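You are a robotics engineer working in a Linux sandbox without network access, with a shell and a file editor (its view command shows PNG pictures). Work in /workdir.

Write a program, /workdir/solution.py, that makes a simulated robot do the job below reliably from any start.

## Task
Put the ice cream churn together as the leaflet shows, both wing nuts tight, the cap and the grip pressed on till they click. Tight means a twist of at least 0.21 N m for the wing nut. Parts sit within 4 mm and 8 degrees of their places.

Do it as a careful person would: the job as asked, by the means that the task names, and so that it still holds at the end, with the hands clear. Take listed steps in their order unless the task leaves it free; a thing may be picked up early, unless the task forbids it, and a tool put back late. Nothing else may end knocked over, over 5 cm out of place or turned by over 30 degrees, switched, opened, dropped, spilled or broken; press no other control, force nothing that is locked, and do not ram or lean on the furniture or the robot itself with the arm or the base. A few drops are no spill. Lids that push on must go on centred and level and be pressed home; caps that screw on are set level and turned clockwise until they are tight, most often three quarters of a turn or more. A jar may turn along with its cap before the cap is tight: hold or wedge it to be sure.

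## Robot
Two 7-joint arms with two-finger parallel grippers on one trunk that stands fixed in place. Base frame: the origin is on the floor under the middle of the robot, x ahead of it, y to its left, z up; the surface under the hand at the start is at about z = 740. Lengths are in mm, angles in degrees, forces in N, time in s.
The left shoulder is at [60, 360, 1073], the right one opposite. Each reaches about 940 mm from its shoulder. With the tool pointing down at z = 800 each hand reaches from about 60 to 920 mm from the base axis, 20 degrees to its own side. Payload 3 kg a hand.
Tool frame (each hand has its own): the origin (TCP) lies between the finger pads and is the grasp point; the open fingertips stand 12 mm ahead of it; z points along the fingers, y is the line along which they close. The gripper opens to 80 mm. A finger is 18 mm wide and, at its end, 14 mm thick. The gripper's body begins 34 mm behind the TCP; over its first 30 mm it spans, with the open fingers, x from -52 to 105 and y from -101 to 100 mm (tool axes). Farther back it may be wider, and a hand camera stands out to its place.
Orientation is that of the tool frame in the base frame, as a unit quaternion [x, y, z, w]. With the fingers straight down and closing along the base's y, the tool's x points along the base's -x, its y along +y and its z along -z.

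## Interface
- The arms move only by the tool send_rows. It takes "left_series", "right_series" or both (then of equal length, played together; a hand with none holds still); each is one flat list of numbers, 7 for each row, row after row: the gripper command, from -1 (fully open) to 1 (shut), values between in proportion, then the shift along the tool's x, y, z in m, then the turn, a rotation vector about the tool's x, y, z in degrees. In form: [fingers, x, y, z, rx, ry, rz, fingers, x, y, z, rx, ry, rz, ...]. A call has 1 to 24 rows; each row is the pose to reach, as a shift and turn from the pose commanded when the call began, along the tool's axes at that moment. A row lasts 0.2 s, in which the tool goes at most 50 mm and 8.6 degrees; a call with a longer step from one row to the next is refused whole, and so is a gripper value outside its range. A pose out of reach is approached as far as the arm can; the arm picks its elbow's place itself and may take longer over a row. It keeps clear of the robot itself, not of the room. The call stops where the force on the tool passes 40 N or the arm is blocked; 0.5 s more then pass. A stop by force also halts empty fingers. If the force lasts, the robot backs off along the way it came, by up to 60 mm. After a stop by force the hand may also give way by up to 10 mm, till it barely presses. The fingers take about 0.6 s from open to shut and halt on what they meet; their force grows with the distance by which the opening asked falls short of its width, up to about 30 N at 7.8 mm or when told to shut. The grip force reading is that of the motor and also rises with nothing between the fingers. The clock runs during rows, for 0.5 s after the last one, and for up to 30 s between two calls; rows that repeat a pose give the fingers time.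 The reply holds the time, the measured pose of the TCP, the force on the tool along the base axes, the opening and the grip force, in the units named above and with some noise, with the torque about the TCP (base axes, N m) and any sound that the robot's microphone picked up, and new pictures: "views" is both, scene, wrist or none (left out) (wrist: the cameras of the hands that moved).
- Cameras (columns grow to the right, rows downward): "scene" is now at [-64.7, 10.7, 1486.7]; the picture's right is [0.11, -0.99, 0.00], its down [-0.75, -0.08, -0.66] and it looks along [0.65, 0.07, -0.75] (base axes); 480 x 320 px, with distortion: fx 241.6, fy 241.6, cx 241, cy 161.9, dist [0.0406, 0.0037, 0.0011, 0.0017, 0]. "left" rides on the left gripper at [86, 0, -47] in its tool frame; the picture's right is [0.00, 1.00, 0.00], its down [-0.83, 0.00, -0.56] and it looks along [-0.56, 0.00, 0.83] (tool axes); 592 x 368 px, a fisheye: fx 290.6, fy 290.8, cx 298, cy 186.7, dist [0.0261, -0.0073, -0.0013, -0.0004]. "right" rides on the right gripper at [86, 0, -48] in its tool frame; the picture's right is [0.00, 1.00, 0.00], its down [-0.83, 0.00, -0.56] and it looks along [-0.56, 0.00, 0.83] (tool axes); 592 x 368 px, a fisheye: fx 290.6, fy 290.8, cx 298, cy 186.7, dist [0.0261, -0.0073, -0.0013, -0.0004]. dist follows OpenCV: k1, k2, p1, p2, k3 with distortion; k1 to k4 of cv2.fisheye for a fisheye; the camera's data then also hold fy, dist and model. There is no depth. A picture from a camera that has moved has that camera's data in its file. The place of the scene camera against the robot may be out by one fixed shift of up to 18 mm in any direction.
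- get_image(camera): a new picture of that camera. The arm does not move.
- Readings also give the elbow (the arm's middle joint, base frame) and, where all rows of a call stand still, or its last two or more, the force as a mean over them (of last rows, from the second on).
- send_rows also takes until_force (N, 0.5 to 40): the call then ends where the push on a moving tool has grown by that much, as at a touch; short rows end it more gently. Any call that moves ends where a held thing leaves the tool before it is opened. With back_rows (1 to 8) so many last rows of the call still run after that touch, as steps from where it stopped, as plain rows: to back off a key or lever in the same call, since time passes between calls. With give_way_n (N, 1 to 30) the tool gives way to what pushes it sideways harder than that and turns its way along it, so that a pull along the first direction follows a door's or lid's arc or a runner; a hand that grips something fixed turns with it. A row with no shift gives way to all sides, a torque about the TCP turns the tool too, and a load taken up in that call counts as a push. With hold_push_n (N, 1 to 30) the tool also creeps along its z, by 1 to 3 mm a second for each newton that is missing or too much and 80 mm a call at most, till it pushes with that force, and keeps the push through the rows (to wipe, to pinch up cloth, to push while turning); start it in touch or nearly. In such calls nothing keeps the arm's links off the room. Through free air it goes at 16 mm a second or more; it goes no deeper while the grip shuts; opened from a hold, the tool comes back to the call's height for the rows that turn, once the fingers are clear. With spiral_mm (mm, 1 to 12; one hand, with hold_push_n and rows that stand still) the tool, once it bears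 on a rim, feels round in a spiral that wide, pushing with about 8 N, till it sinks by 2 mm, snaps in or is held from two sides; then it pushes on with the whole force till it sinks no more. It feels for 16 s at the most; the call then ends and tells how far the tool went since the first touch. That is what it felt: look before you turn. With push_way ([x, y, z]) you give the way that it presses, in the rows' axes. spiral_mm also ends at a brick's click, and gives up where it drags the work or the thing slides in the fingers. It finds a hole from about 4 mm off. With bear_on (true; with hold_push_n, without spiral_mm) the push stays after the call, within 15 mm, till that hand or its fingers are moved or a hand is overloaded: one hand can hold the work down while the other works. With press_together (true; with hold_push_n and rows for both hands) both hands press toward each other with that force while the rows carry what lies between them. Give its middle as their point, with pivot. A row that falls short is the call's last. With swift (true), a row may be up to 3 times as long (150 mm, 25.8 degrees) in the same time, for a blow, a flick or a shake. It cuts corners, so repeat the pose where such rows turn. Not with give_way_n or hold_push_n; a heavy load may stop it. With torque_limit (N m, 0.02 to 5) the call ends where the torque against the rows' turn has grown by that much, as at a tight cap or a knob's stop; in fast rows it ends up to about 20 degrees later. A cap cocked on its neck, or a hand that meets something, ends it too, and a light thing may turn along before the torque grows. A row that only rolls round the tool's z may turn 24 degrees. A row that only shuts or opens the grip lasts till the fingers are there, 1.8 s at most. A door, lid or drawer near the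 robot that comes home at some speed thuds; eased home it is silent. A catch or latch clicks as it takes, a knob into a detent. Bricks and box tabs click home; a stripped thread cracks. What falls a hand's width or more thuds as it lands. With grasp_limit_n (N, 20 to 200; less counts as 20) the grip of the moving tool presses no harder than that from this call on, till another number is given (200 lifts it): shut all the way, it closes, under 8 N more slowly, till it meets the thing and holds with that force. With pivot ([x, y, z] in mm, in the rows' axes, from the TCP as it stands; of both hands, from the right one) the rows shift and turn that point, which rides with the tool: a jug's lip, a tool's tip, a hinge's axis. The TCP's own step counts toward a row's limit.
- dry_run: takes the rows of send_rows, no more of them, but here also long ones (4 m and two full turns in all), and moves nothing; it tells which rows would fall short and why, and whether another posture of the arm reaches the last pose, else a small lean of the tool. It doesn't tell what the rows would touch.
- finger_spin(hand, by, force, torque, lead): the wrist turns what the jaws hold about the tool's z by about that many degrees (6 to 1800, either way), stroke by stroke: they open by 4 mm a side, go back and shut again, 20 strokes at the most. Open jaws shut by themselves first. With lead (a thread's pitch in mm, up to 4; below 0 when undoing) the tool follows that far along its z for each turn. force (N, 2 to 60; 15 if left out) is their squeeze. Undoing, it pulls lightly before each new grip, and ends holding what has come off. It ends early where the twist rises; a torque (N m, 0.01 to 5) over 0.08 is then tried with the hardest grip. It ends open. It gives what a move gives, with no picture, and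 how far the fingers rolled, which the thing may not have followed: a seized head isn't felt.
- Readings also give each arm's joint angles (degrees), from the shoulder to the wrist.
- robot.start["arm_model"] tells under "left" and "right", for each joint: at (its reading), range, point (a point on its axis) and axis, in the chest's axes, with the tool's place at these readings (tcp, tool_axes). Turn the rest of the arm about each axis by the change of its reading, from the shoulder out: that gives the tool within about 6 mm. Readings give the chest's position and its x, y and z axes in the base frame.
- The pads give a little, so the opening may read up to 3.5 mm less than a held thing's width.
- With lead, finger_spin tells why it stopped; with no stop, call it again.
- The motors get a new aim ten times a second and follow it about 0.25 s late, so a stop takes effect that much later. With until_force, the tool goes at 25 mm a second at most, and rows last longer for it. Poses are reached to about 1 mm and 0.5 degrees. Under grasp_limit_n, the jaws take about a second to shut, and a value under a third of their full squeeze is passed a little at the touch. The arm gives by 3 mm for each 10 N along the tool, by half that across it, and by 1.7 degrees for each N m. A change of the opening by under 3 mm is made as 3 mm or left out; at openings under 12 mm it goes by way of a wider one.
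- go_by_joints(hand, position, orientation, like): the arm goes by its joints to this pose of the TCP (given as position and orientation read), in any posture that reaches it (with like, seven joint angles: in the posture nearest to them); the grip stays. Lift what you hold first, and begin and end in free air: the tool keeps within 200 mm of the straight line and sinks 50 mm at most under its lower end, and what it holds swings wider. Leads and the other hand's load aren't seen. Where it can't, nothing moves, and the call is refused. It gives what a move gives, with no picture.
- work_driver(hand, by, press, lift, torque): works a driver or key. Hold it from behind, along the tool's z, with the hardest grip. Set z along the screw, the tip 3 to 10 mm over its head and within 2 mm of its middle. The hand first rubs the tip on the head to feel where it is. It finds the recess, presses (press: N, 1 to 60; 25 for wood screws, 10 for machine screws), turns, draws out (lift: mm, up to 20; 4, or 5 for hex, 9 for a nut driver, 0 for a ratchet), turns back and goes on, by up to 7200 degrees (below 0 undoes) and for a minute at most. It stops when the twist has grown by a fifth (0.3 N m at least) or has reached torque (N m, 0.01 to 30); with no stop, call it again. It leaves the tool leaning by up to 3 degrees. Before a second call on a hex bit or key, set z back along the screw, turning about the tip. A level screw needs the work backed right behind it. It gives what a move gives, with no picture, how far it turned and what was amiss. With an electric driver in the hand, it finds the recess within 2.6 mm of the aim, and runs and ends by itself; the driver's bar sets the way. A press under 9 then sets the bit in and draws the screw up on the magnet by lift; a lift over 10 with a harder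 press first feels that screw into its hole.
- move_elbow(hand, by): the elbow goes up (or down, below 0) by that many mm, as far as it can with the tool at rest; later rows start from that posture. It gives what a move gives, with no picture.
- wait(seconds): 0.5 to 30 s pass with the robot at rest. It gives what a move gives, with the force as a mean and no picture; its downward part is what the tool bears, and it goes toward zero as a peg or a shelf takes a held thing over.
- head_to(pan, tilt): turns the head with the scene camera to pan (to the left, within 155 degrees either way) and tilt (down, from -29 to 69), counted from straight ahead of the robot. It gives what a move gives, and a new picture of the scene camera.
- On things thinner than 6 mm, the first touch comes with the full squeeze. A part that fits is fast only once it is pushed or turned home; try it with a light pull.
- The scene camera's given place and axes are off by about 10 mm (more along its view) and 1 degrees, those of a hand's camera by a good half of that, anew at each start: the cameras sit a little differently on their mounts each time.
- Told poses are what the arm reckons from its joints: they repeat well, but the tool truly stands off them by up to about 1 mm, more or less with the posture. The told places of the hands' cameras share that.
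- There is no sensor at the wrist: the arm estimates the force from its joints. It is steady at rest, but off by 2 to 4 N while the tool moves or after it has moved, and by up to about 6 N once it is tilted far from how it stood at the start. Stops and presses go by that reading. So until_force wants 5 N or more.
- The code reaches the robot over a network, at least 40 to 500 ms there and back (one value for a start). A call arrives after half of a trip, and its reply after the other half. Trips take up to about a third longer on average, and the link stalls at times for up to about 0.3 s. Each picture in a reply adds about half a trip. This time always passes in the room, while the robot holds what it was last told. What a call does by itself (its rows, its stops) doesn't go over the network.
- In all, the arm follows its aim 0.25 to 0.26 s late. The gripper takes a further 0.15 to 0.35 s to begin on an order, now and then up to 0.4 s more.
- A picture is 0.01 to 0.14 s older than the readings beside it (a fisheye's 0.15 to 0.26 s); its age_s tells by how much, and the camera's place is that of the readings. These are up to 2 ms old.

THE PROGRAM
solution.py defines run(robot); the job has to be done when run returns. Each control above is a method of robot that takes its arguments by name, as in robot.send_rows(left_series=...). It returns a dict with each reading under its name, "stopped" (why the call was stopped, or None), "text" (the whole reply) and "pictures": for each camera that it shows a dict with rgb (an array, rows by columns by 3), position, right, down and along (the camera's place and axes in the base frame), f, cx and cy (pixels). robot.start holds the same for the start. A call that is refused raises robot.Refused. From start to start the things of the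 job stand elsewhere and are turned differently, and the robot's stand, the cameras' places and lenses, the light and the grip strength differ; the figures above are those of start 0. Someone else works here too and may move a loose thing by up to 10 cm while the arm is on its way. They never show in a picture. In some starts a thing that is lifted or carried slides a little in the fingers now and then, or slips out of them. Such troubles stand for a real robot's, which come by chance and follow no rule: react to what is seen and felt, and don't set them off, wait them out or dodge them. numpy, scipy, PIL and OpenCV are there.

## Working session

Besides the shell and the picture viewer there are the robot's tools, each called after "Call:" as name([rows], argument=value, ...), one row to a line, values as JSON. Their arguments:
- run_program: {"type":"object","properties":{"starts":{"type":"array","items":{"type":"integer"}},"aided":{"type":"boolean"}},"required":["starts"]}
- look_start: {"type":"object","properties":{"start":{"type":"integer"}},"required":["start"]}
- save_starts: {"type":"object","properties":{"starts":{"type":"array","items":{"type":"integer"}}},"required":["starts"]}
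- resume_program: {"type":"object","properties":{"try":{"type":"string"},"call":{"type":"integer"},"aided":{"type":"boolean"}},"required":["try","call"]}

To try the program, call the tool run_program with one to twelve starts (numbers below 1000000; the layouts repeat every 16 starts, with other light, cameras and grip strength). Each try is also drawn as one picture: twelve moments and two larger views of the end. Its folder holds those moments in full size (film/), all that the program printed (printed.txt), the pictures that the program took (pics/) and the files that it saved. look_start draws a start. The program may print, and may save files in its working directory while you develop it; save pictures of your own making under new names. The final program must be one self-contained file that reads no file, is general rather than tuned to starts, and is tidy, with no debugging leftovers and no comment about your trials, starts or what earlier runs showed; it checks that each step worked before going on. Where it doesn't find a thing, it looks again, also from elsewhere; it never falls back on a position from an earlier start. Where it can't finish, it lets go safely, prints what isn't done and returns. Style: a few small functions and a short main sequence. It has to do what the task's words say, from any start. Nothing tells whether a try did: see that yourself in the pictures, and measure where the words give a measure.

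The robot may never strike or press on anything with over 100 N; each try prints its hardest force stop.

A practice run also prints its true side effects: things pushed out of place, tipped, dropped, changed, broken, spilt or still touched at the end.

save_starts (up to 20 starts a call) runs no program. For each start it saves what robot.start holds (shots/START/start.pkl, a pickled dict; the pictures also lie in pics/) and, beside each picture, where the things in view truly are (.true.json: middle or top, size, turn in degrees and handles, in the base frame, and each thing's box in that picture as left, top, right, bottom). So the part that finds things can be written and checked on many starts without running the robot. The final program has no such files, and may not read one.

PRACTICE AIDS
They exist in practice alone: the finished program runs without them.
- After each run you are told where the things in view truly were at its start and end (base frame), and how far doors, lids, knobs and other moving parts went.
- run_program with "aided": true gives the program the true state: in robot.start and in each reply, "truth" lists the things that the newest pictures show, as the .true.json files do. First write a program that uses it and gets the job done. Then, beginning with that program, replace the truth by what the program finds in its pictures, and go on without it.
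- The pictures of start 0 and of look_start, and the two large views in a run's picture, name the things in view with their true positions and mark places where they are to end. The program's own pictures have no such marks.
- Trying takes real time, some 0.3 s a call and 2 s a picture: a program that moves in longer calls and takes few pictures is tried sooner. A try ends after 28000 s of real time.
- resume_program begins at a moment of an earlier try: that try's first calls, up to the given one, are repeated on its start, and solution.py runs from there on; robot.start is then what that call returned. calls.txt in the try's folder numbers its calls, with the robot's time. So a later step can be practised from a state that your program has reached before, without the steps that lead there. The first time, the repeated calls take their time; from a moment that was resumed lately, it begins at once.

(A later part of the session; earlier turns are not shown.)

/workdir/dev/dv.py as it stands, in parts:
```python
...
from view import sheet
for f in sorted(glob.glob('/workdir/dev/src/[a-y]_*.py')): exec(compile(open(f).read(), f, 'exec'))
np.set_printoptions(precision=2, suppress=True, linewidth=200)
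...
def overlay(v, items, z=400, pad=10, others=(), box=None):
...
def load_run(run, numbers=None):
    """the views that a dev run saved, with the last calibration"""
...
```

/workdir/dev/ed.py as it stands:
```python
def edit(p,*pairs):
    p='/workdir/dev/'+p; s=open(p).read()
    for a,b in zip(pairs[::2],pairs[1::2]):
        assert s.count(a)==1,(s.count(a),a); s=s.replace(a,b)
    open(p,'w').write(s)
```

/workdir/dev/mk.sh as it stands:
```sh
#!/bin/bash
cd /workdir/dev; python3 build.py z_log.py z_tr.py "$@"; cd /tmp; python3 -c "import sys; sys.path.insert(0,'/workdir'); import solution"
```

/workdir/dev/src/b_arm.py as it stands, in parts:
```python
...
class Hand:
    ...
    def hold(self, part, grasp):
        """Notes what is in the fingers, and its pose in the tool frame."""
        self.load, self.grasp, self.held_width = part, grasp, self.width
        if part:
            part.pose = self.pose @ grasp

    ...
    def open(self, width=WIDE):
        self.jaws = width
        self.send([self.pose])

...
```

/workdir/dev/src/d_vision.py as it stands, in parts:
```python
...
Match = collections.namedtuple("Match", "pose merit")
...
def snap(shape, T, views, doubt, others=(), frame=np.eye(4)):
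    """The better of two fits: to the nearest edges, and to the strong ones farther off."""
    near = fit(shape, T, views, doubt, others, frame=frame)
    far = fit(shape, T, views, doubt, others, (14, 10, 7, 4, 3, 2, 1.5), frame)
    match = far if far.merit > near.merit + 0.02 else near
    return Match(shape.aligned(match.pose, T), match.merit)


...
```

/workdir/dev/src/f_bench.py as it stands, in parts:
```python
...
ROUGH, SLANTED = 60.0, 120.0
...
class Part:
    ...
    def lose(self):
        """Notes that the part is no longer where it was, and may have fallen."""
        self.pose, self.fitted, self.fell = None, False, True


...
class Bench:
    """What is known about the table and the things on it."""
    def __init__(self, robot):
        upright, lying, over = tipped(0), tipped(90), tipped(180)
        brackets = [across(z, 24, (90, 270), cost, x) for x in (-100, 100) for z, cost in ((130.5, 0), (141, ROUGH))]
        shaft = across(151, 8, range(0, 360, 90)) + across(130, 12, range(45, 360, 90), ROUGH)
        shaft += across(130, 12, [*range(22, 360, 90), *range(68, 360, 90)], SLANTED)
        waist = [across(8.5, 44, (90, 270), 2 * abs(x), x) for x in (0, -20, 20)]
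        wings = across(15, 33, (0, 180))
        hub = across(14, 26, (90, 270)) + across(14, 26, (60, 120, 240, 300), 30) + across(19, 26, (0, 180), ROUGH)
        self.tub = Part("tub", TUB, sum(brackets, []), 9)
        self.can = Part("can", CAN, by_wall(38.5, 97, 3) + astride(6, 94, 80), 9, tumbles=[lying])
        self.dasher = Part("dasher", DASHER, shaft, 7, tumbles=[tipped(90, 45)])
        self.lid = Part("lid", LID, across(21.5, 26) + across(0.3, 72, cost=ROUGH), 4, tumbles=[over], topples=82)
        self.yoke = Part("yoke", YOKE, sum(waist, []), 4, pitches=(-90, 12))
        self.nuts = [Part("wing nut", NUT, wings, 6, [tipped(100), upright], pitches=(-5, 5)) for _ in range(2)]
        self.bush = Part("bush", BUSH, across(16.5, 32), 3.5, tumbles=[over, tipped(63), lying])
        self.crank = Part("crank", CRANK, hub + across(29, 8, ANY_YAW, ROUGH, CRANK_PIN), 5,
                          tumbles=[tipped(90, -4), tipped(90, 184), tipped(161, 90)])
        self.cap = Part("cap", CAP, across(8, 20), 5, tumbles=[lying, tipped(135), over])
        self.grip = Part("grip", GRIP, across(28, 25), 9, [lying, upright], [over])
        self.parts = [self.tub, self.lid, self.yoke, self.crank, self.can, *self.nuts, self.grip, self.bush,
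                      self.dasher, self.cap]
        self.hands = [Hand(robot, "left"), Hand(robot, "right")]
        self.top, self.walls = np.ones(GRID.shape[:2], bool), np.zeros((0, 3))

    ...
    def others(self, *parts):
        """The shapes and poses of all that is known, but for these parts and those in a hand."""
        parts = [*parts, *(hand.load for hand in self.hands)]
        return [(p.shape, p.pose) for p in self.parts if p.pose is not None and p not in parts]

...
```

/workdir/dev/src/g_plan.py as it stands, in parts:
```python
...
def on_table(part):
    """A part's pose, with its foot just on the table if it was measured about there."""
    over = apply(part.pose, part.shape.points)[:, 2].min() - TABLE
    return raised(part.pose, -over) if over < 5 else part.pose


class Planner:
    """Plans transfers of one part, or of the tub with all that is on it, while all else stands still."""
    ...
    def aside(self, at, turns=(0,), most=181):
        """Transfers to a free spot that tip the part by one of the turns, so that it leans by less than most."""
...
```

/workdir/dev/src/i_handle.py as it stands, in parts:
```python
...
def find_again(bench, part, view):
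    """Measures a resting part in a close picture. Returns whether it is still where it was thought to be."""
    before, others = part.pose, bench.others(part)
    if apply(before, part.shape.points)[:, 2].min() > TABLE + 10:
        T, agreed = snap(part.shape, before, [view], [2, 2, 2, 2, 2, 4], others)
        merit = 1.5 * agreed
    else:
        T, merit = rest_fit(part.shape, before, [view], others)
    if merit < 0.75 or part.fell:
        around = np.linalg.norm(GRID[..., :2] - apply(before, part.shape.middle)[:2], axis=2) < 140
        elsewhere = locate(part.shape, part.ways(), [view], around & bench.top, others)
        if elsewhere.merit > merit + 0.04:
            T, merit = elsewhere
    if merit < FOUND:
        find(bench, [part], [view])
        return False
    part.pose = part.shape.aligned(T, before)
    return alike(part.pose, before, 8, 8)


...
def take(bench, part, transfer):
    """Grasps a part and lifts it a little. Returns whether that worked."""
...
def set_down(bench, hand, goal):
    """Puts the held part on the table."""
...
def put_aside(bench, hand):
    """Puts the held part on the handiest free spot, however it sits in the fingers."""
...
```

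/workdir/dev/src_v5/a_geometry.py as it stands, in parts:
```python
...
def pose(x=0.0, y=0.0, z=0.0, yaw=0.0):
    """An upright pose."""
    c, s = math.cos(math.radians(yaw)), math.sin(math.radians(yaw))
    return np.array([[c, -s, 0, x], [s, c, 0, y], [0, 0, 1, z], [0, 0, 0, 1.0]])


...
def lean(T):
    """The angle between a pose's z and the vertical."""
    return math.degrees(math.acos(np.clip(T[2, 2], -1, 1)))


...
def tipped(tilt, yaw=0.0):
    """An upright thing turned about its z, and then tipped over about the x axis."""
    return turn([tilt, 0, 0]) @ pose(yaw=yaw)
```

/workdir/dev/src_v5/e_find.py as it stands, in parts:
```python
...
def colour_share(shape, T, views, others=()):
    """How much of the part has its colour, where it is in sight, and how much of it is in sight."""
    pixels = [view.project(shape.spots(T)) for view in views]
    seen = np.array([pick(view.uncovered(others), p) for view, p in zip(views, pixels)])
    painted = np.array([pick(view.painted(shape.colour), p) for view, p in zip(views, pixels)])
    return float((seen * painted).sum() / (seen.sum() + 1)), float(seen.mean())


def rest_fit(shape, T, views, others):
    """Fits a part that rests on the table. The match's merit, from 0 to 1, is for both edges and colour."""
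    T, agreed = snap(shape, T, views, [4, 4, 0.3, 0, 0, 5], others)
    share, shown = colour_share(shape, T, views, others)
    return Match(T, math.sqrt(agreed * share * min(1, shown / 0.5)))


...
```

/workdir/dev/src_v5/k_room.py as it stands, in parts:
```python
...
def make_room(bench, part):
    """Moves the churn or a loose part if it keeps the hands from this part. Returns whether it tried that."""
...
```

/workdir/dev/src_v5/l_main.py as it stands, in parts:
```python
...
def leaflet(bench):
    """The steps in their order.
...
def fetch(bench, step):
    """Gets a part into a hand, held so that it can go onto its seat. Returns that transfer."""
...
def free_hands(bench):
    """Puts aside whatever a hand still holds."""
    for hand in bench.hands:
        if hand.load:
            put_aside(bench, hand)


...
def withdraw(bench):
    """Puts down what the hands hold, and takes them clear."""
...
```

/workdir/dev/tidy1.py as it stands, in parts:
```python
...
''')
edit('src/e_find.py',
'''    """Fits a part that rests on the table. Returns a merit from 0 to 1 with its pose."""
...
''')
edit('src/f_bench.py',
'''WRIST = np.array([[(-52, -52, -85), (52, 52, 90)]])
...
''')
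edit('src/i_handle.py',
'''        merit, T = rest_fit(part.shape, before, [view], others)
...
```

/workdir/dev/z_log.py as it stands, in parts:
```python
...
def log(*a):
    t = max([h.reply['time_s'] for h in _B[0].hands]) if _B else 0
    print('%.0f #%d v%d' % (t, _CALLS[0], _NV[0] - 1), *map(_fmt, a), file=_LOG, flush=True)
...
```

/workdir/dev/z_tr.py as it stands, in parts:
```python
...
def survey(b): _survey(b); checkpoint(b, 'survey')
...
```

View /tmp/a.png

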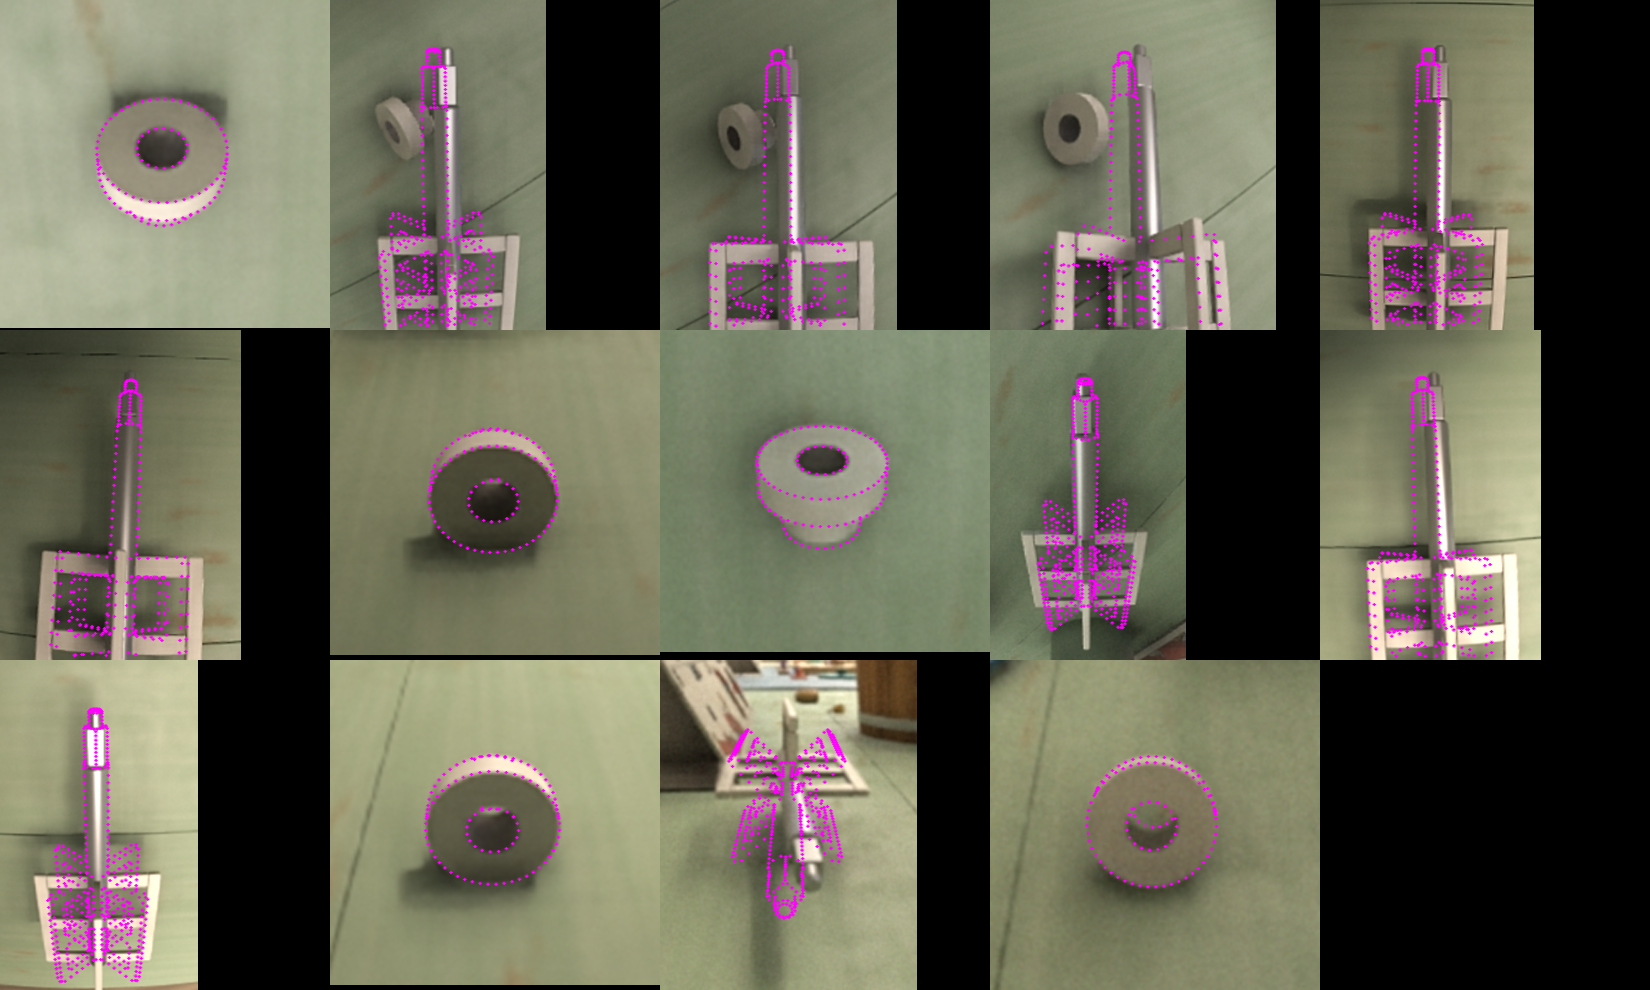

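```bash
cd /workdir/dev && cat > /tmp/p.py <<'E'
import sys; sys.path.insert(0, '/workdir/dev')
from ed import edit
edit('src/e_find.py', '''def rest_fit(shape, T, views, others):
    """Fits a part that rests on the table. The match's merit, from 0 to 1, is for both edges and colour."""
    T, agreed = snap(shape, T, views, [4, 4, 0.3, 0, 0, 5], others)
    share, shown = colour_share(shape, T, views, others)
    return Match(T, math.sqrt(agreed * share * min(1, shown / 0.5)))''',
'''def rest_fit(shape, T, views, others, shaded=False):
    """Fits a part that rests on the table. The match's merit, from 0 to 1, is for both edges and colour.

    If the part may turn its shaded side to the camera, clear edges make up for its colour.
    """
    T, agreed = snap(shape, T, views, [4, 4, 0.3, 0, 0, 5], others)
    share, shown = colour_share(shape, T, views, others)
    return Match(T, math.sqrt(agreed * max(share, min(1.4 * agreed, 0.9) * shaded) * min(1, shown / 0.5)))''')
edit('src/i_handle.py', "rest_fit(part.shape, before, [view], others)", "rest_fit(part.shape, before, [view], others, shaded=lean(before) > 30)")
edit('src/f_bench.py', "tumbles=[tipped(90, 45)])", "tumbles=[tipped(90, 45), lying])")
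E
python3 /tmp/p.py && cat > t_hov.py <<'E'
from dv import *
cases = [('056_start0', 45, 'bush'), ('056_start0', 55, 'dasher'), ('056_start0', 60, 'dasher'), ('056_start0', 65, 'dasher'), ('056_start2', 23, 'dasher'), ('056_start2', 28, 'dasher'), ('056_start2', 73, 'bush'), ('056_start3', 36, 'bush'), ('056_start3', 55, 'dasher'), ('056_start4', 56, 'dasher'), ('056_start4', 61, 'dasher'), ('056_start4', 95, 'bush'), ('056_start6', 28, 'dasher'), ('056_start6', 102, 'bush')]
tiles = []
def find(b, parts, views=()): print('   (find called)')
import dv; dv.find = find
for run, k, name in cases:
    V, H, b = load_run(run, [k]); v = V[k]
    for p, T in zip(b.parts, v.poses): p.pose = T
    b.top = pickle.load(open(f'/workdir/runs/{run}/cp_survey.pkl', 'rb'))['top']
    part = getattr(b, name); others = b.others(part); part.fell = True; t = time.time()
    r = find_again(b, part, v); T = part.pose
    print(run, k, name, r, T[:3, 3], T[2, :3], '%.2f' % rest_fit(part.shape, T, [v], others, True).merit, 't %.1f' % (time.time() - t))
    tiles.append(overlay(v, [(part.shape, T)], 330, 40, others))
W = 5; im = Image.new('RGB', (330 * W, 330 * ((len(tiles) + W - 1) // W)))
for i, t in enumerate(tiles): im.paste(t, (330 * (i % W), 330 * (i // W)))
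im.save('/tmp/a.png')
E
python3 t_hov.py; cat src/g_plan.py
```

```text
056_start0 45 bush True [605.37 460.03 748.63] [0.   0.89 0.45] 0.82 t 0.4
056_start0 55 dasher False [516.25 509.92 774.46] [1. 0. 0.] 0.56 t 1.4
056_start0 60 dasher False [516.41 510.21 774.77] [0. 1. 0.] 0.54 t 1.3
   (find called)
056_start0 65 dasher False [491.68 533.71 766.29] [ 0.71  0.71 -0.  ] 0.26 t 1.0
056_start2 23 dasher False [472.5  475.45 774.51] [0. 1. 0.] 0.54 t 1.4
056_start2 28 dasher False [508.75 475.12 739.94] [0. 0. 1.] 0.64 t 1.3
056_start2 73 bush True [738.09 295.72 755.12] [ 0.  1. -0.] 0.85 t 0.7
056_start3 36 bush True [574.81 -13.76 749.28] [-0.01  0.89  0.45] 0.81 t 0.4
056_start3 55 dasher False [848.33 353.23 774.12] [1. 0. 0.] 0.87 t 1.2
056_start4 56 dasher False [424.13 284.38 774.61] [0. 1. 0.] 0.55 t 1.4
056_start4 61 dasher False [389.78 284.5  773.84] [ 1.  0. -0.] 0.83 t 1.1
056_start4 95 bush True [774.34 345.97 755.35] [ 0.  1. -0.] 0.82 t 0.4
056_start6 28 dasher False [792.42 200.75 775.37] [ 0.  1. -0.] 0.77 t 1.1
056_start6 102 bush True [672.63 411.86 748.96] [0.02 0.89 0.45] 0.60 t 0.3
# ---------------------------------------------------------------- choosing hand, grasp and place

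PITCHES = (0, 10, -10, 15, -15, 20, -20, 30, -30, 38, -38, -45, -55, -65)
HOVER = 100.0
FAIR = 80.0
DEAD_END = 2000.0

Transfer = collections.namedtuple("Transfer", "cost hand tool hold goal")


def opening(width):
    """How far the fingers open round a thing of this width."""
    return min(width + 13, WIDE)


def rough_holds(shape, at):
    """Holds on a small lying part, in each level direction in which its outermost points face each other."""
    for yaw in range(0, 360, 15):
        way = at[:3, :3].T @ heading(bearing(at[:3, 2]) + yaw)
        reach = shape.points @ way
        near, far = (shape.points[abs(reach - end) < 1.5].mean(0) for end in (reach.min(), reach.max()))
        skew = np.linalg.norm(np.cross(far - near, way))
        if skew < 9:
            yield Hold((near + far) / 2, way, np.ptp(reach), ROUGH + 5 * skew)


def off_table(T, width):
    """Whether the gripper at a pose keeps clear of the table while it opens round a thing of this width."""
    under = lowest(T, gripper_boxes(opening(width))) - TABLE
    return under[:2].min() > 0.5 and under[2:].min() > 3.5


def grasps(part, at):
    """The tool poses that hold a part that stands at a pose, each with its hold."""
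    tumbled = lean(at) > 30 and part.shape.radius < 30
    for hold in [*part.holds, *(rough_holds(part.shape, at) if tumbled else ())]:
        point, way = apply(at, hold.point), at[:3, :3] @ hold.way
        roll = 0 if abs(way[2]) < 0.13 else math.degrees(math.asin(np.clip(way[2], -1, 1)))
        for pitch in PITCHES if abs(roll) < (30 if hold.cost == SLANTED else 1) else ():
            corner = np.array([9 * np.sign(pitch), 0, 9])
            T = tool_at(*point, bearing(way) - 90, pitch, roll)
            share = 1 - min(part.bite, point[2] - TABLE - 1) / -(T[2, :3] @ corner)
            T = T @ pose(*-(3 * UP + max(share, 0) * corner))
            if off_table(T, hold.width):
                yield T, hold


def awkwardness(hand, T):
    """A rough cost of a tool pose: it is best upright, with the wrist near the middle of its turn."""
    return 1.5 * abs(yaw_pitch(T)[1]) + abs(hand.chain.twist(T) + 20) / 8


def free_spots(bench, part, hands):
    """Places on the table with room around them, the handiest for these hands first."""
    cells = GRID[::6, ::6][bench.top[::6, ::6] & (GRID[::6, ::6, 0] > 400) & (abs(GRID[::6, ::6, 1]) < 480)]
    room = cdist(cells[:, :2], bench.obstacles(part)[::3, :2]).min(1)
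    reach = cdist(cells[:, :2], [hand.chain.shoulder[:2] for hand in hands])
    aside = abs(cells[:, 1:2] - [hand.chain.shoulder[1] for hand in hands]) / reach
    score = np.minimum(room, 170) - 0.8 * np.maximum(abs(reach - 670) - 60, 0).max(1)
    score[(room < part.shape.radius + 35) | (aside.max(1) > 0.75)] = -math.inf
    for _ in range(3):
        if np.isfinite(score.max()):
            spot = cells[score.argmax()]
            score[np.linalg.norm(cells - spot, axis=1) < 90] = -math.inf
            yield spot


def settled(T):
    """Where a part comes to rest when it is let go on the table."""
    return T if lean(T) > 30 else pose(*T[:2, 3], TABLE, yaw_of(T))


def on_table(part):
    """A part's pose, with its foot just on the table if it was measured about there."""
    over = apply(part.pose, part.shape.points)[:, 2].min() - TABLE
    return raised(part.pose, -over) if over < 5 else part.pose


class Planner:
    """Plans transfers of one part, or of the tub with all that is on it, while all else stands still."""

    def __init__(self, bench, part, ignored=()):
        moving = bench.churn() if part is bench.tub else [part]
        self.bench, self.hands, self.part, self.risks = bench, bench.hands, part, {}
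        self.bulk = np.concatenate([apply(inverse(part.pose) @ other.pose, other.shape.bulk) for other in moving])
        self.points = bench.obstacles(*moving, *ignored)

    def spots(self):
        """For each hand, the free spots where it may put the part down."""
        shared = list(free_spots(self.bench, self.part, self.hands))
        return {hand: [*free_spots(self.bench, self.part, [hand]), *shared] for hand in self.hands}

    def risk(self, hand, poses, width, margin):
        """A cost for coming near things or the arm's limits on the way to the first of the poses."""
        key = (hand.side, np.round(poses[0], 2).tobytes(), len(poses))
        if key not in self.risks:
            self.risks[key], boxes, rooms = math.inf, gripper_boxes(opening(width)), []
            for T in poses:
                rooms.append(gap(T, boxes, self.points))
                if rooms[-1] < max(margin / 2, 1):
                    return math.inf
            slack = posture(hand, poses[0], self.points)
            slack = slack if slack < 3 else min(slack, posture(hand, poses[-1], self.points))
            if slack >= 3:
                lacks = np.array([5 * margin - min(rooms), margin - min(rooms), 30 - slack, 9 - slack])
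                self.risks[key] = float(lacks.clip(0) @ [3, 40, 2, 20])
        return self.risks[key]

    def pickup(self, hand, at, tool, width):
        """The risk of bringing the open fingers round the part."""
        poses = [backed(tool, distance) for distance in (0, 12, 25, 50, 75, HOVER)]
        if any(gap(T, gripper_boxes(width + 13), self.bulk) < 1.5 for T in poses[:4]):
            return math.inf
        missed = sum(alike(at @ tool, T) for T in self.part.misses)
        return self.risk(hand, [at @ T for T in poses], width, 4.0) + 150 * missed

    def least_risk(self):
        """The risk of the best way to take the part where it is, or of the first that is fair."""
        at, least = on_table(self.part), math.inf
        for (T, hold), hand in itertools.product(grasps(self.part, at), self.hands):
            least = min(least, self.pickup(hand, at, inverse(at) @ T, hold.width))
            if least < FAIR:
                break
        return least

    def transfers(self, at, goals, rise, margin):
        """Transfers from a pose down onto one of goals(hand, tool, hold) from that high above it, the best first."""
        queue, order = [], itertools.count()

        def add(transfer, cost, checked):
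            total = transfer.cost + cost
            if total < math.inf:
                heapq.heappush(queue, (total, next(order), checked, transfer._replace(cost=total)))

        for (T, hold), hand in itertools.product(grasps(self.part, at), self.hands):
            add(Transfer(hold.cost, hand, inverse(at) @ T, hold, None), awkwardness(hand, T), False)
        while queue:
            *_, checked, transfer = heapq.heappop(queue)
            _, hand, tool, hold, goal = transfer
            if checked:
                yield transfer
            elif goal is not None:
                poses = [raised(goal @ tool, dz) for dz in (0, 20, 50, rise)]
                add(transfer, self.risk(hand, poses, hold.width, margin), True)
            elif next(goals(hand, tool, hold), None) is not None:
                risk = self.pickup(hand, at, tool, hold.width)
                for goal in goals(hand, tool, hold) if risk < math.inf else ():
                    cost = risk + awkwardness(hand, goal @ tool) + min(lean(goal), 30) ** 2 / 5
                    add(transfer._replace(goal=goal), cost, False)

    def onto(self, at, seats, rise):
        """Transfers of the upright part onto one of the seats."""
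        def goals(hand, tool, hold):
            return (seat for seat in seats if hold.cost < ROUGH and least < yaw_pitch(seat @ tool)[1] < most)

        least, most = self.part.pitches
        return self.transfers(at, goals, rise, 1.0)

    def aside(self, at, turns=(0,), most=181):
        """Transfers to a free spot that tip the part by one of the turns, so that it leans by less than most."""
        def goals(hand, tool, hold):
            pitch = yaw_pitch(at @ tool)[1]
            for T in (tool_at(0, 0, 0, 0, pitch + angle) @ inverse(tool) for angle in turns):
                T = resting(self.part.shape, T) if lean(T) < most else None
                if T is not None and off_table(T @ tool, hold.width):
                    yield from (pose(*spot[:2], 0, yaw) @ T for spot in self.spots[hand] for yaw in ANY_YAW)
        return self.transfers(at, goals, 40, 4.0)

    def righting(self, at):
        """Transfers that stand a lying part up, or lay one down that is upside down."""
        turns = np.outer([1, -1], min(lean(at), 105) - np.array([0, 10, 20, 30])).ravel()
        return self.aside(at, turns, 23 if lean(at) < 110 else min(lean(at) - 65, self.part.topples))

    def leading(self, transfers, followers):
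        """The least cost of one of these transfers with the best of followers(pose) after it, and that transfer."""
        tried, options = [], [(math.inf, None)]
        for transfer in itertools.islice(transfers, 400):
            T = settled(transfer.goal)
            if transfer.cost > options[0][0] - 20 or len(tried) > 40:
                break
            if not any(alike(self.part.shape.aligned(T, other), other) for other in tried):
                tried.append(T)
                after = next(followers(T), None)
                options.append((transfer.cost + (after.cost if after else DEAD_END), transfer))
                options.sort(key=lambda option: option[0])
        return options[0]

    def next_move(self, seats, rise):
        """The next transfer on the part's way to one of the seats (or None), and whether it is the last."""
        def onward(T):
            return self.onto(T, seats, rise) if lean(T) < 30 else self.righting(T)

        at = on_table(self.part)
        upright = lean(at) < 30
        transfer = next(onward(at), None) if upright else self.leading(onward(at), onward)[1]
        cost = transfer.cost if transfer else DEAD_END
        if cost > (170 if upright else 280):
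            longer, first = self.leading(self.aside(at), onward)
            if longer + (60 if upright else 20) < cost:
                return first, False
        return transfer, upright
```

View /tmp/a.png

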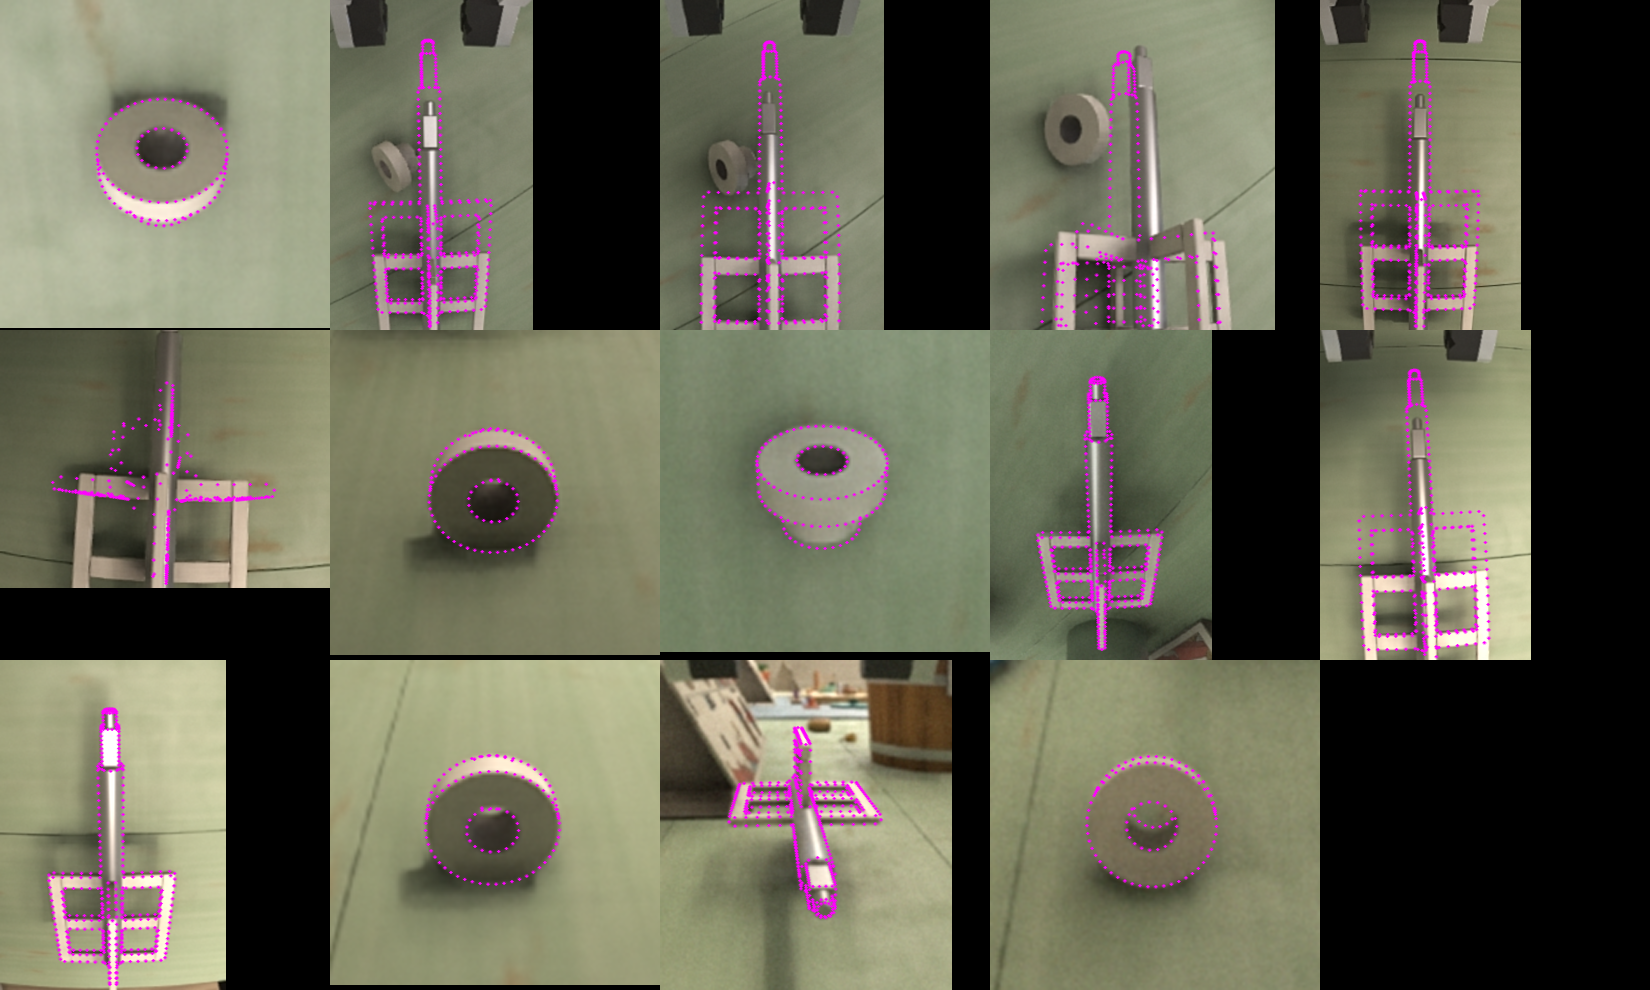

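```bash
cd /workdir/dev && cat > e26.py <<'E'
def run(robot):
    b = Bench(robot); survey(b); steps = {s.part: s for s in leaflet(b)}
    rng = np.random.default_rng(int(b.tub.pose[0, 3] * 100))
    for part, width in ((b.dasher, [8, 12][rng.integers(2)]), (b.bush, 32)):
        if _time.time() - _T0 > 2300: break
        try:
            for _ in range(4):
                if make_room(b, part): continue
                P = Planner(b, part); options = ([-70, 70], [-60, 60]) if part is b.dasher else ([-115, 115], [-105, 105], [-95, 95], [-85, 85], [-75, 75])
                tr = next((t for turns in options for t in itertools.islice((t for t in P.aside(on_table(part), turns) if t.hold.width == width and t.hold.cost < SLANTED), 1)), None)
                if tr is None: tr = next(P.aside(on_table(part))); again = True
                else: again = False
                if take(b, part, tr):
                    set_down(b, tr.hand, tr.goal)
                    if not again: break
            part.lose(); find(b, [part]); log('TUMBLED', part, part.pose, part.pose[2, :3])
            tr = fetch(b, steps[part]._replace(host=b.tub, x=0, z=150 if part is not b.dasher else 20))
            log('RECOVERED', part, part.pose); put_aside(b, tr.hand)
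        except Failed as e:
            log('NOT RECOVERED', part, e); free_hands(b)
    withdraw(b)
E
./mk.sh e26.py; cat src/j_job.py src/l_main.py src/k_room.py
```

```text
# ---------------------------------------------------------------- bringing a part to its seat

SEEN = 0.35


def measure_churn(bench, views, stud=None):
    """Measures the tub as this hand sees it from here; it may have been turned along about a stud."""
    frame = [bench.tub, bench.yoke] if bench.yoke.fitted else [bench.tub]
    group, others = Group([(part.shape, part.pose) for part in frame]), bench.others(*frame)
    T = settled(bench.tub.pose)
    if stud is not None:
        turned = [about(stud, pose(yaw=-angle)) @ T for angle in range(-4, 31, 2)]
        T = match_edges(group, turned, views, 4, steps=4)[0]
    match = snap(group, T, views, [2, 2, 1, 0, 0, 1], others)
    if match.merit < 0.42:
        starts = [T, match_colour(TUB, [T], views, 120, 20)[0]]
        turned = [start @ pose(yaw=yaw) for start in starts for yaw in range(-60, 61, 4)]
        poses = match_edges(group, turned, views[-1:], 24)[:4]
        match = best([match] + [snap(group, T, views, [3, 3, 1, 0, 0, 3], others) for T in poses])
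    if match.merit < 0.33:
        raise Failed("the churn is not where it was")
    bench.move_churn(match.pose)
    bench.move_churn(fit(TUB, match.pose, views, [0.7, 0.7, 0.5, 0, 0, 0.7], bench.others(bench.tub), FINE).pose)


def measure_fitted(bench, part, views, doubt):
    """Measures a part on the churn, from all round its place. It keeps its pose if too little of it shows."""
    starts = [(part.pose, FINE)] + [(pose(x, y) @ part.pose, FINE[2:]) for x, y in [(0, 0), *disc(2, count=6)]]
    matches = [fit(part.shape, T, views, doubt, bench.others(part), reaches) for T, reaches in starts]
    T, agreed = max(matches, key=lambda match: match.merit - 0.02 * apart(match.pose, part.pose))
    if agreed > 0.3:
        part.pose = T


def swung(bench, part, views):
    """The best match for the crank or its grip, which go round freely."""
    turned = [about(bench.crank.pose[:3, 3], pose(yaw=yaw)) @ part.pose for yaw in range(-40, 41, 2)]
    return match_edges(part.shape, turned, views, 1.5, bench.others(part), 2)[0]


def sight(bench, hand, host, seat, heights):
    """Lowers the held part by stages over its seat on a host, measuring both. Returns the seat's pose."""
    views = []
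    for above in heights:
        T = carry_pose(hand, host.pose @ seat @ pose(z=above))
        if not views or apart(hand.pose, T) > 8:
            travel(bench, hand, T)
        else:
            hand.move(T, until_force=10)
        views.append(check_load(bench, hand))
        measure_churn(bench, views)
        if host is bench.crank:
            host.pose = swung(bench, host, views)
    if host is not bench.tub:
        measure_fitted(bench, host, views, [0.7, 0.7, 0, 0, 0, 2])
    return host.pose @ seat


def height(hand, seat):
    """How far the held part is above its seat."""
    return (inverse(seat) @ hand.load.pose)[2, 3]


def steer(hand, seat, mouth):
    """Lowers the held part to the height where it enters, by short steps that each bring it nearer to the axis."""
    for count, above in enumerate(np.linspace(height(hand, seat), mouth, 5)[1:], 1):
        if descend(hand, seat, above, share=1 / count):
            return


def push(hand, force, **options):
    """Presses straight down, with the fingers as they are."""
    hand.send([hand.pose] * 4, hold_push_n=force, push_way=(-hand.pose[2, :3]).tolist(), **options)


def slide_on(bench, hand, seat, rest=1.5):
    """Lowers the held part to within rest of its seat, feeling its way in at a rim. Returns whether it got there."""
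    for feel in ({}, {}, {"spiral_mm": 2.5}, {"spiral_mm": 2.5}):
        descend(hand, seat, -1.5, 1.5, share=0)
        if height(hand, seat) > rest:
            push(hand, 7, **feel)
        if height(hand, seat) < rest:
            check_load(bench, hand)
            return True
    return False


def lower_dasher(bench, hand, seat):
    """Lowers the dasher into the middle of the can. Returns whether it got there."""
    before = hand.grasp
    descend(hand, seat, 97, share=0)
    check_load(bench, hand)
    if np.linalg.norm(turn_of(inverse(before) @ hand.grasp)) > 1.5 or descend(hand, seat, 14, 3, 8, share=0):
        return False
    view = check_load(bench, hand)
    measure_churn(bench, [view])
    measure_fitted(bench, bench.can, [view], [1, 1, 0, 0, 0, 0])
    seat = pose(*(bench.can.pose - seat)[:2, 3]) @ seat
    steer(hand, seat, 3)
    return slide_on(bench, hand, seat)


def lower_lid(bench, hand, seat):
    """Slides the lid down the shaft as far as the gripper can follow, and centres it over the can."""
    if not slide_on(bench, hand, seat @ pose(z=24)):
        return False
    steer(hand, pose(*(bench.can.pose - seat)[:2, 3]) @ seat, 11)
    return True


def lower_crank(bench, hand, seat):
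    """Slides the crank onto the square, and turns it, with the dasher, till it lies along the yoke."""
    if not slide_on(bench, hand, seat):
        return False
    motion = about(seat[:3, 3], pose(yaw=wrap(yaw_of(bench.tub.pose) - yaw_of(hand.load.pose))))
    hand.move(motion @ hand.pose, angle=2)
    bench.dasher.pose = motion @ bench.dasher.pose
    return True


def set_on_bead(bench, hand, seat):
    """Lowers the cap or the grip till it stands on the bead that it has to be pressed over."""
    return slide_on(bench, hand, seat, 4.5)


def follow_grip(bench, views):
    """Finds how far the crank has gone round with the grip on it."""
    grip, crank = bench.grip, bench.crank
    T, agreed = snap(GRIP, swung(bench, grip, views), views, [1, 1, 3, 2, 2, 0], bench.others(grip))
    if agreed > SEEN:
        grip.pose = T
        angle = bearing((T - crank.pose)[:3, 3]) - yaw_of(crank.pose)
        crank.pose = about(crank.pose[:3, 3], pose(yaw=angle)) @ crank.pose


def askew(bench):
    """The angle by which the crank is off its place along the yoke."""
    return abs(yaw_of(inverse(bench.tub.pose) @ bench.crank.pose))


def inspect(bench, hand, part):
    """Measures a part on the churn from two sides. Returns whether it is there."""
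    views, way = [hand.look()], hand.chain.sign * np.sign(-45 - hand.chain.twist(hand.pose))
    aside = about(part.pose[:3, 3], pose(yaw=55 * way)) @ hand.pose
    if posture(hand, aside, bench.obstacles()) > 8:
        travel(bench, hand, aside)
        views.append(hand.look())
    measure_churn(bench, views)
    if part is bench.grip:
        follow_grip(bench, views)
    part.pose, agreed = snap(part.shape, part.pose, views, [1, 1, 3, 2, 2, 4], bench.others(part))
    if bench.dasher.fitted:
        measure_fitted(bench, bench.dasher, views, [1, 1, 0, 0, 0, 3])
    if bench.crank.fitted and part is not bench.grip:
        measure_fitted(bench, bench.crank, views, [0.7, 0.7, 0.7, 1.5, 1.5, 3])
    return agreed > SEEN


# ---------------------------------------------------------------- the job

Step = collections.namedtuple("Step", "part host x z yaws looks mouth lower fasten", defaults=[None])


def leaflet(bench):
    """The steps in their order.

    A part sits at x and z on its host, turned by one of the yaws. It is looked at from the heights in looks over that
    seat and enters at mouth; lower takes it on from there, and fasten makes it fast.
    """
    b = bench
    return [Step(b.can, b.tub, 0, 14, ANY_YAW, (170, 90, 22), 12, slide_on),
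            Step(b.dasher, b.can, 0, 4, range(0, 360, 90), (166, 136, 112), 102, lower_dasher),
            Step(b.lid, b.dasher, 0, 95, ANY_YAW, (135, 105, 80), 67, lower_lid),
            Step(b.yoke, b.tub, 0, 139.7, (0, 180), (100, 60, 35), 25, slide_on),
            Step(b.nuts[0], b.tub, STUD, 151.7, ANY_YAW, (70, 40, 22), 13.5, start_nut, screw_down),
            Step(b.nuts[1], b.tub, -STUD, 151.7, ANY_YAW, (70, 40, 22), 13.5, start_nut, screw_down),
            Step(b.bush, b.dasher, 0, 121.7, ANY_YAW, (105, 75, 52), 40, slide_on),
            Step(b.crank, b.dasher, 0, 141.7, (0,), (85, 55, 32), 19, lower_crank),
            Step(b.cap, b.dasher, 0, 159.7, ANY_YAW, (70, 40, 19), 9, set_on_bead, press_cap),
            Step(b.grip, b.crank, CRANK_PIN, 8, ANY_YAW, (95, 65, 41), 31, set_on_bead, press_grip)]


def seat_of(step):
    return step.host.pose @ pose(step.x, 0, step.z)


def fetch(bench, step):
    """Gets a part into a hand, held so that it can go onto its seat. Returns that transfer."""
    part = step.part
    for _ in range(14):
        if make_room(bench, part):
            continue
        seats = [level(seat_of(step) @ pose(0, 0, 10 * (part is bench.lid), yaw)) for yaw in step.yaws]
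        transfer, last = Planner(bench, part).next_move(seats, step.looks[0])
        if transfer is None:
            break
        if take(bench, part, transfer):
            if last:
                return transfer
            set_down(bench, transfer.hand, transfer.goal)
    part.lose()
    raise Failed(f"the {part.name} could not be taken")


def seated(bench, hand, step):
    """Looks whether a part sits in its place, and notes what it sees."""
    part = step.part
    part.fitted = True
    if not (measure_nut(bench, part, hand.look()) if part.shape is NUT else inspect(bench, hand, part)):
        part.lose()
    elif part.shape is not NUT:
        part.pose, seat = part.shape.aligned(part.pose, bench.tub.pose), seat_of(step)
        off = inverse(seat) @ part.pose
        part.fitted = (np.linalg.norm(off[:2, 3]) < 3.5 and -3.5 < off[2, 3] < (4.5 if step.fasten else 2.5)
                       and lean(off) < (7 if step.fasten else 4) and (part is not bench.crank or askew(bench) < 20))
        if part.fitted and part is not bench.crank:
            part.pose = seat if part is bench.yoke else pose(*part.pose[:2, 3], seat[2, 3], yaw_of(part.pose))
    return part.fitted


def place(bench, step):
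    """Fetches a part, lowers it onto its seat, lets go and looks whether it sits there."""
    part, host, transfer = step.part, step.host, fetch(bench, step)
    hand, seat = transfer.hand, pose(step.x, 0, step.z, yaw_of(transfer.goal) - yaw_of(host.pose))
    for _ in range(3):
        at = sight(bench, hand, host, seat, step.looks)
        steer(hand, at, step.mouth)
        if step.lower(bench, hand, at):
            break
        hand.move(raised(hand.pose, step.looks[0] - height(hand, at)), step=10)
    else:
        raise Failed(f"the {part.name} did not go on")
    part.fitted = True
    let_go(hand, 0 if part.shape is NUT else 60)
    if part.shape is NUT:
        return
    part.pose = host.pose @ seat
    if not seated(bench, hand, step) and part is bench.lid and part.pose is not None:
        shake_lid(bench, hand)
        seated(bench, hand, step)
    if not part.fitted:
        raise Failed(f"the {part.name} does not sit in its place")


def look_for(bench, step):
    """Finds a part that has fallen: on its seat, or else on the table."""
    x, y, z = seat_of(step)[:3, 3]
    hand = min(bench.hands, key=lambda hand: abs(hand.chain.shoulder[1] - y))
    hand.jaws = WIDE
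    look_from(bench, hand, x, y, max(z + 110, 975), bearing([x, y, 0] - hand.chain.shoulder), 0)
    step.part.pose = raised(seat_of(step), 9 * (step.part.shape is NUT))
    if not seated(bench, hand, step):
        stood = step.part.pose
        try:
            find(bench, [step.part])
        except Failed:
            step.part.pose = stood
            raise


def free_hands(bench):
    """Puts aside whatever a hand still holds."""
    for hand in bench.hands:
        if hand.load:
            put_aside(bench, hand)


def install(bench, step):
    """Puts a part in its place and makes it fast. After a mishap it takes stock and tries again."""
    patience = 30
    while True:
        try:
            free_hands(bench)
            if step.part.pose is None:
                look_for(bench, step)
            if not step.part.fitted:
                place(bench, step)
            if step.fasten:
                step.fasten(bench, step.part)
            return
        except Failed as mishap:
            patience -= 1 if isinstance(mishap, Slipped) else 5
            if patience <= 0:
                raise


def withdraw(bench):
    """Puts down what the hands hold, and takes them clear."""
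    for hand in bench.hands:
        with contextlib.suppress(Failed):
            free_hands(bench)
        with contextlib.suppress(Failed):
            let_go(hand, 0)
            park(bench, hand)


def run(robot):
    bench = Bench(robot)
    steps = leaflet(bench)
    try:
        survey(bench)
        while steps:
            install(bench, steps[0])
            steps.pop(0)
    except Exception as trouble:
        print(f"Stopped: {trouble}. Not done:", ", ".join(step.part.name for step in steps))
    withdraw(bench)
# ---------------------------------------------------------------- making room

def drags(bench):
    """The places that the churn can be dragged to with both studs in easy reach, the nearest first."""
    home, points = bench.tub.pose, bench.obstacles(*bench.churn())
    shoulders = [hand.chain.shoulder[:2] for hand in bench.hands]
    cells = GRID[::8, ::8][cv2.erode(bench.top.astype(np.uint8), np.ones((41, 41)))[::8, ::8] > 0]

    def room(T):
        return cdist(apply(T, TUB.bulk[::5]), points).min()

    for T in sorted((pose(x, y, TABLE, yaw_of(home)) for x, y, _ in cells), key=lambda T: apart(T, home)):
        studs = apply(T, [[STUD, 0, 0], [-STUD, 0, 0]])
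        if 30 < apart(T, home) < 260 and T[0, 3] > 450 and cdist(studs[:, :2], shoulders).min(1).max() < 730:
            if all(room(home + share * (T - home)) > min(room(home), 25) for share in (0.2, 0.4, 0.6, 0.8, 1)):
                yield T


def roomier_place(bench, part, ignored, wanted):
    """The shortest drag of the churn after which a part can be taken with that little risk, or None."""
    home, planner = bench.tub.pose, Planner(bench, bench.tub)
    for T in drags(bench):
        bench.move_churn(T)
        risk = Planner(bench, part, ignored).least_risk()
        bench.move_churn(home)
        transfer = risk < wanted and next(planner.transfers(home, lambda *grasp: iter([T]), 60, 4.0), None)
        if transfer:
            return transfer
    return None


def drag_churn(bench, transfer):
    """Drags the churn by a bracket. It goes a little too far and back, so that it stands flat when it is let go."""
    hand = transfer.hand
    hand.jaws = opening(transfer.hold.width)
    travel(bench, hand, backed(bench.tub.pose @ transfer.tool, 60))
    measure_churn(bench, [hand.look()])
    if not hand.move(bench.tub.pose @ transfer.tool, until_force=8):
        hand.shut()
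        shift = (transfer.goal - bench.tub.pose)[:3, 3] * [1, 1, 0]
        hand.follow([pose(*shift * (1 + past / np.linalg.norm(shift))) @ hand.pose for past in (8, 0)], step=5)
        bench.move_churn(settled(hand.pose @ inverse(transfer.tool)))
    hand.open()
    hand.move(raised(hand.pose, 60))
    measure_churn(bench, [hand.look()])


def make_room(bench, part):
    """Moves the churn or a loose part if it keeps the hands from this part. Returns whether it tried that."""
    loose = [other for other in bench.parts if other not in (part, *bench.churn()) and other.pose is not None]

    def risk(*ignored):
        return Planner(bench, part, ignored).least_risk()

    wanted = max(risk(*loose, *bench.churn()) + 30, FAIR)
    if risk() <= wanted:
        return False
    if risk(*loose) > wanted:
        transfer = roomier_place(bench, part, loose, wanted)
        if transfer:
            drag_churn(bench, transfer)
            return True
    near = [other for other in loose if apart(other.pose, part.pose) < 150 + other.shape.radius]
    for other in sorted(near, key=lambda other: (risk(other), apart(other.pose, part.pose))):
        transfer = risk(*near) < risk() - 30 and next(Planner(bench, other).aside(on_table(other)), None)
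        if transfer:
            if take(bench, other, transfer):
                set_down(bench, transfer.hand, transfer.goal)
            return True
    return False
```

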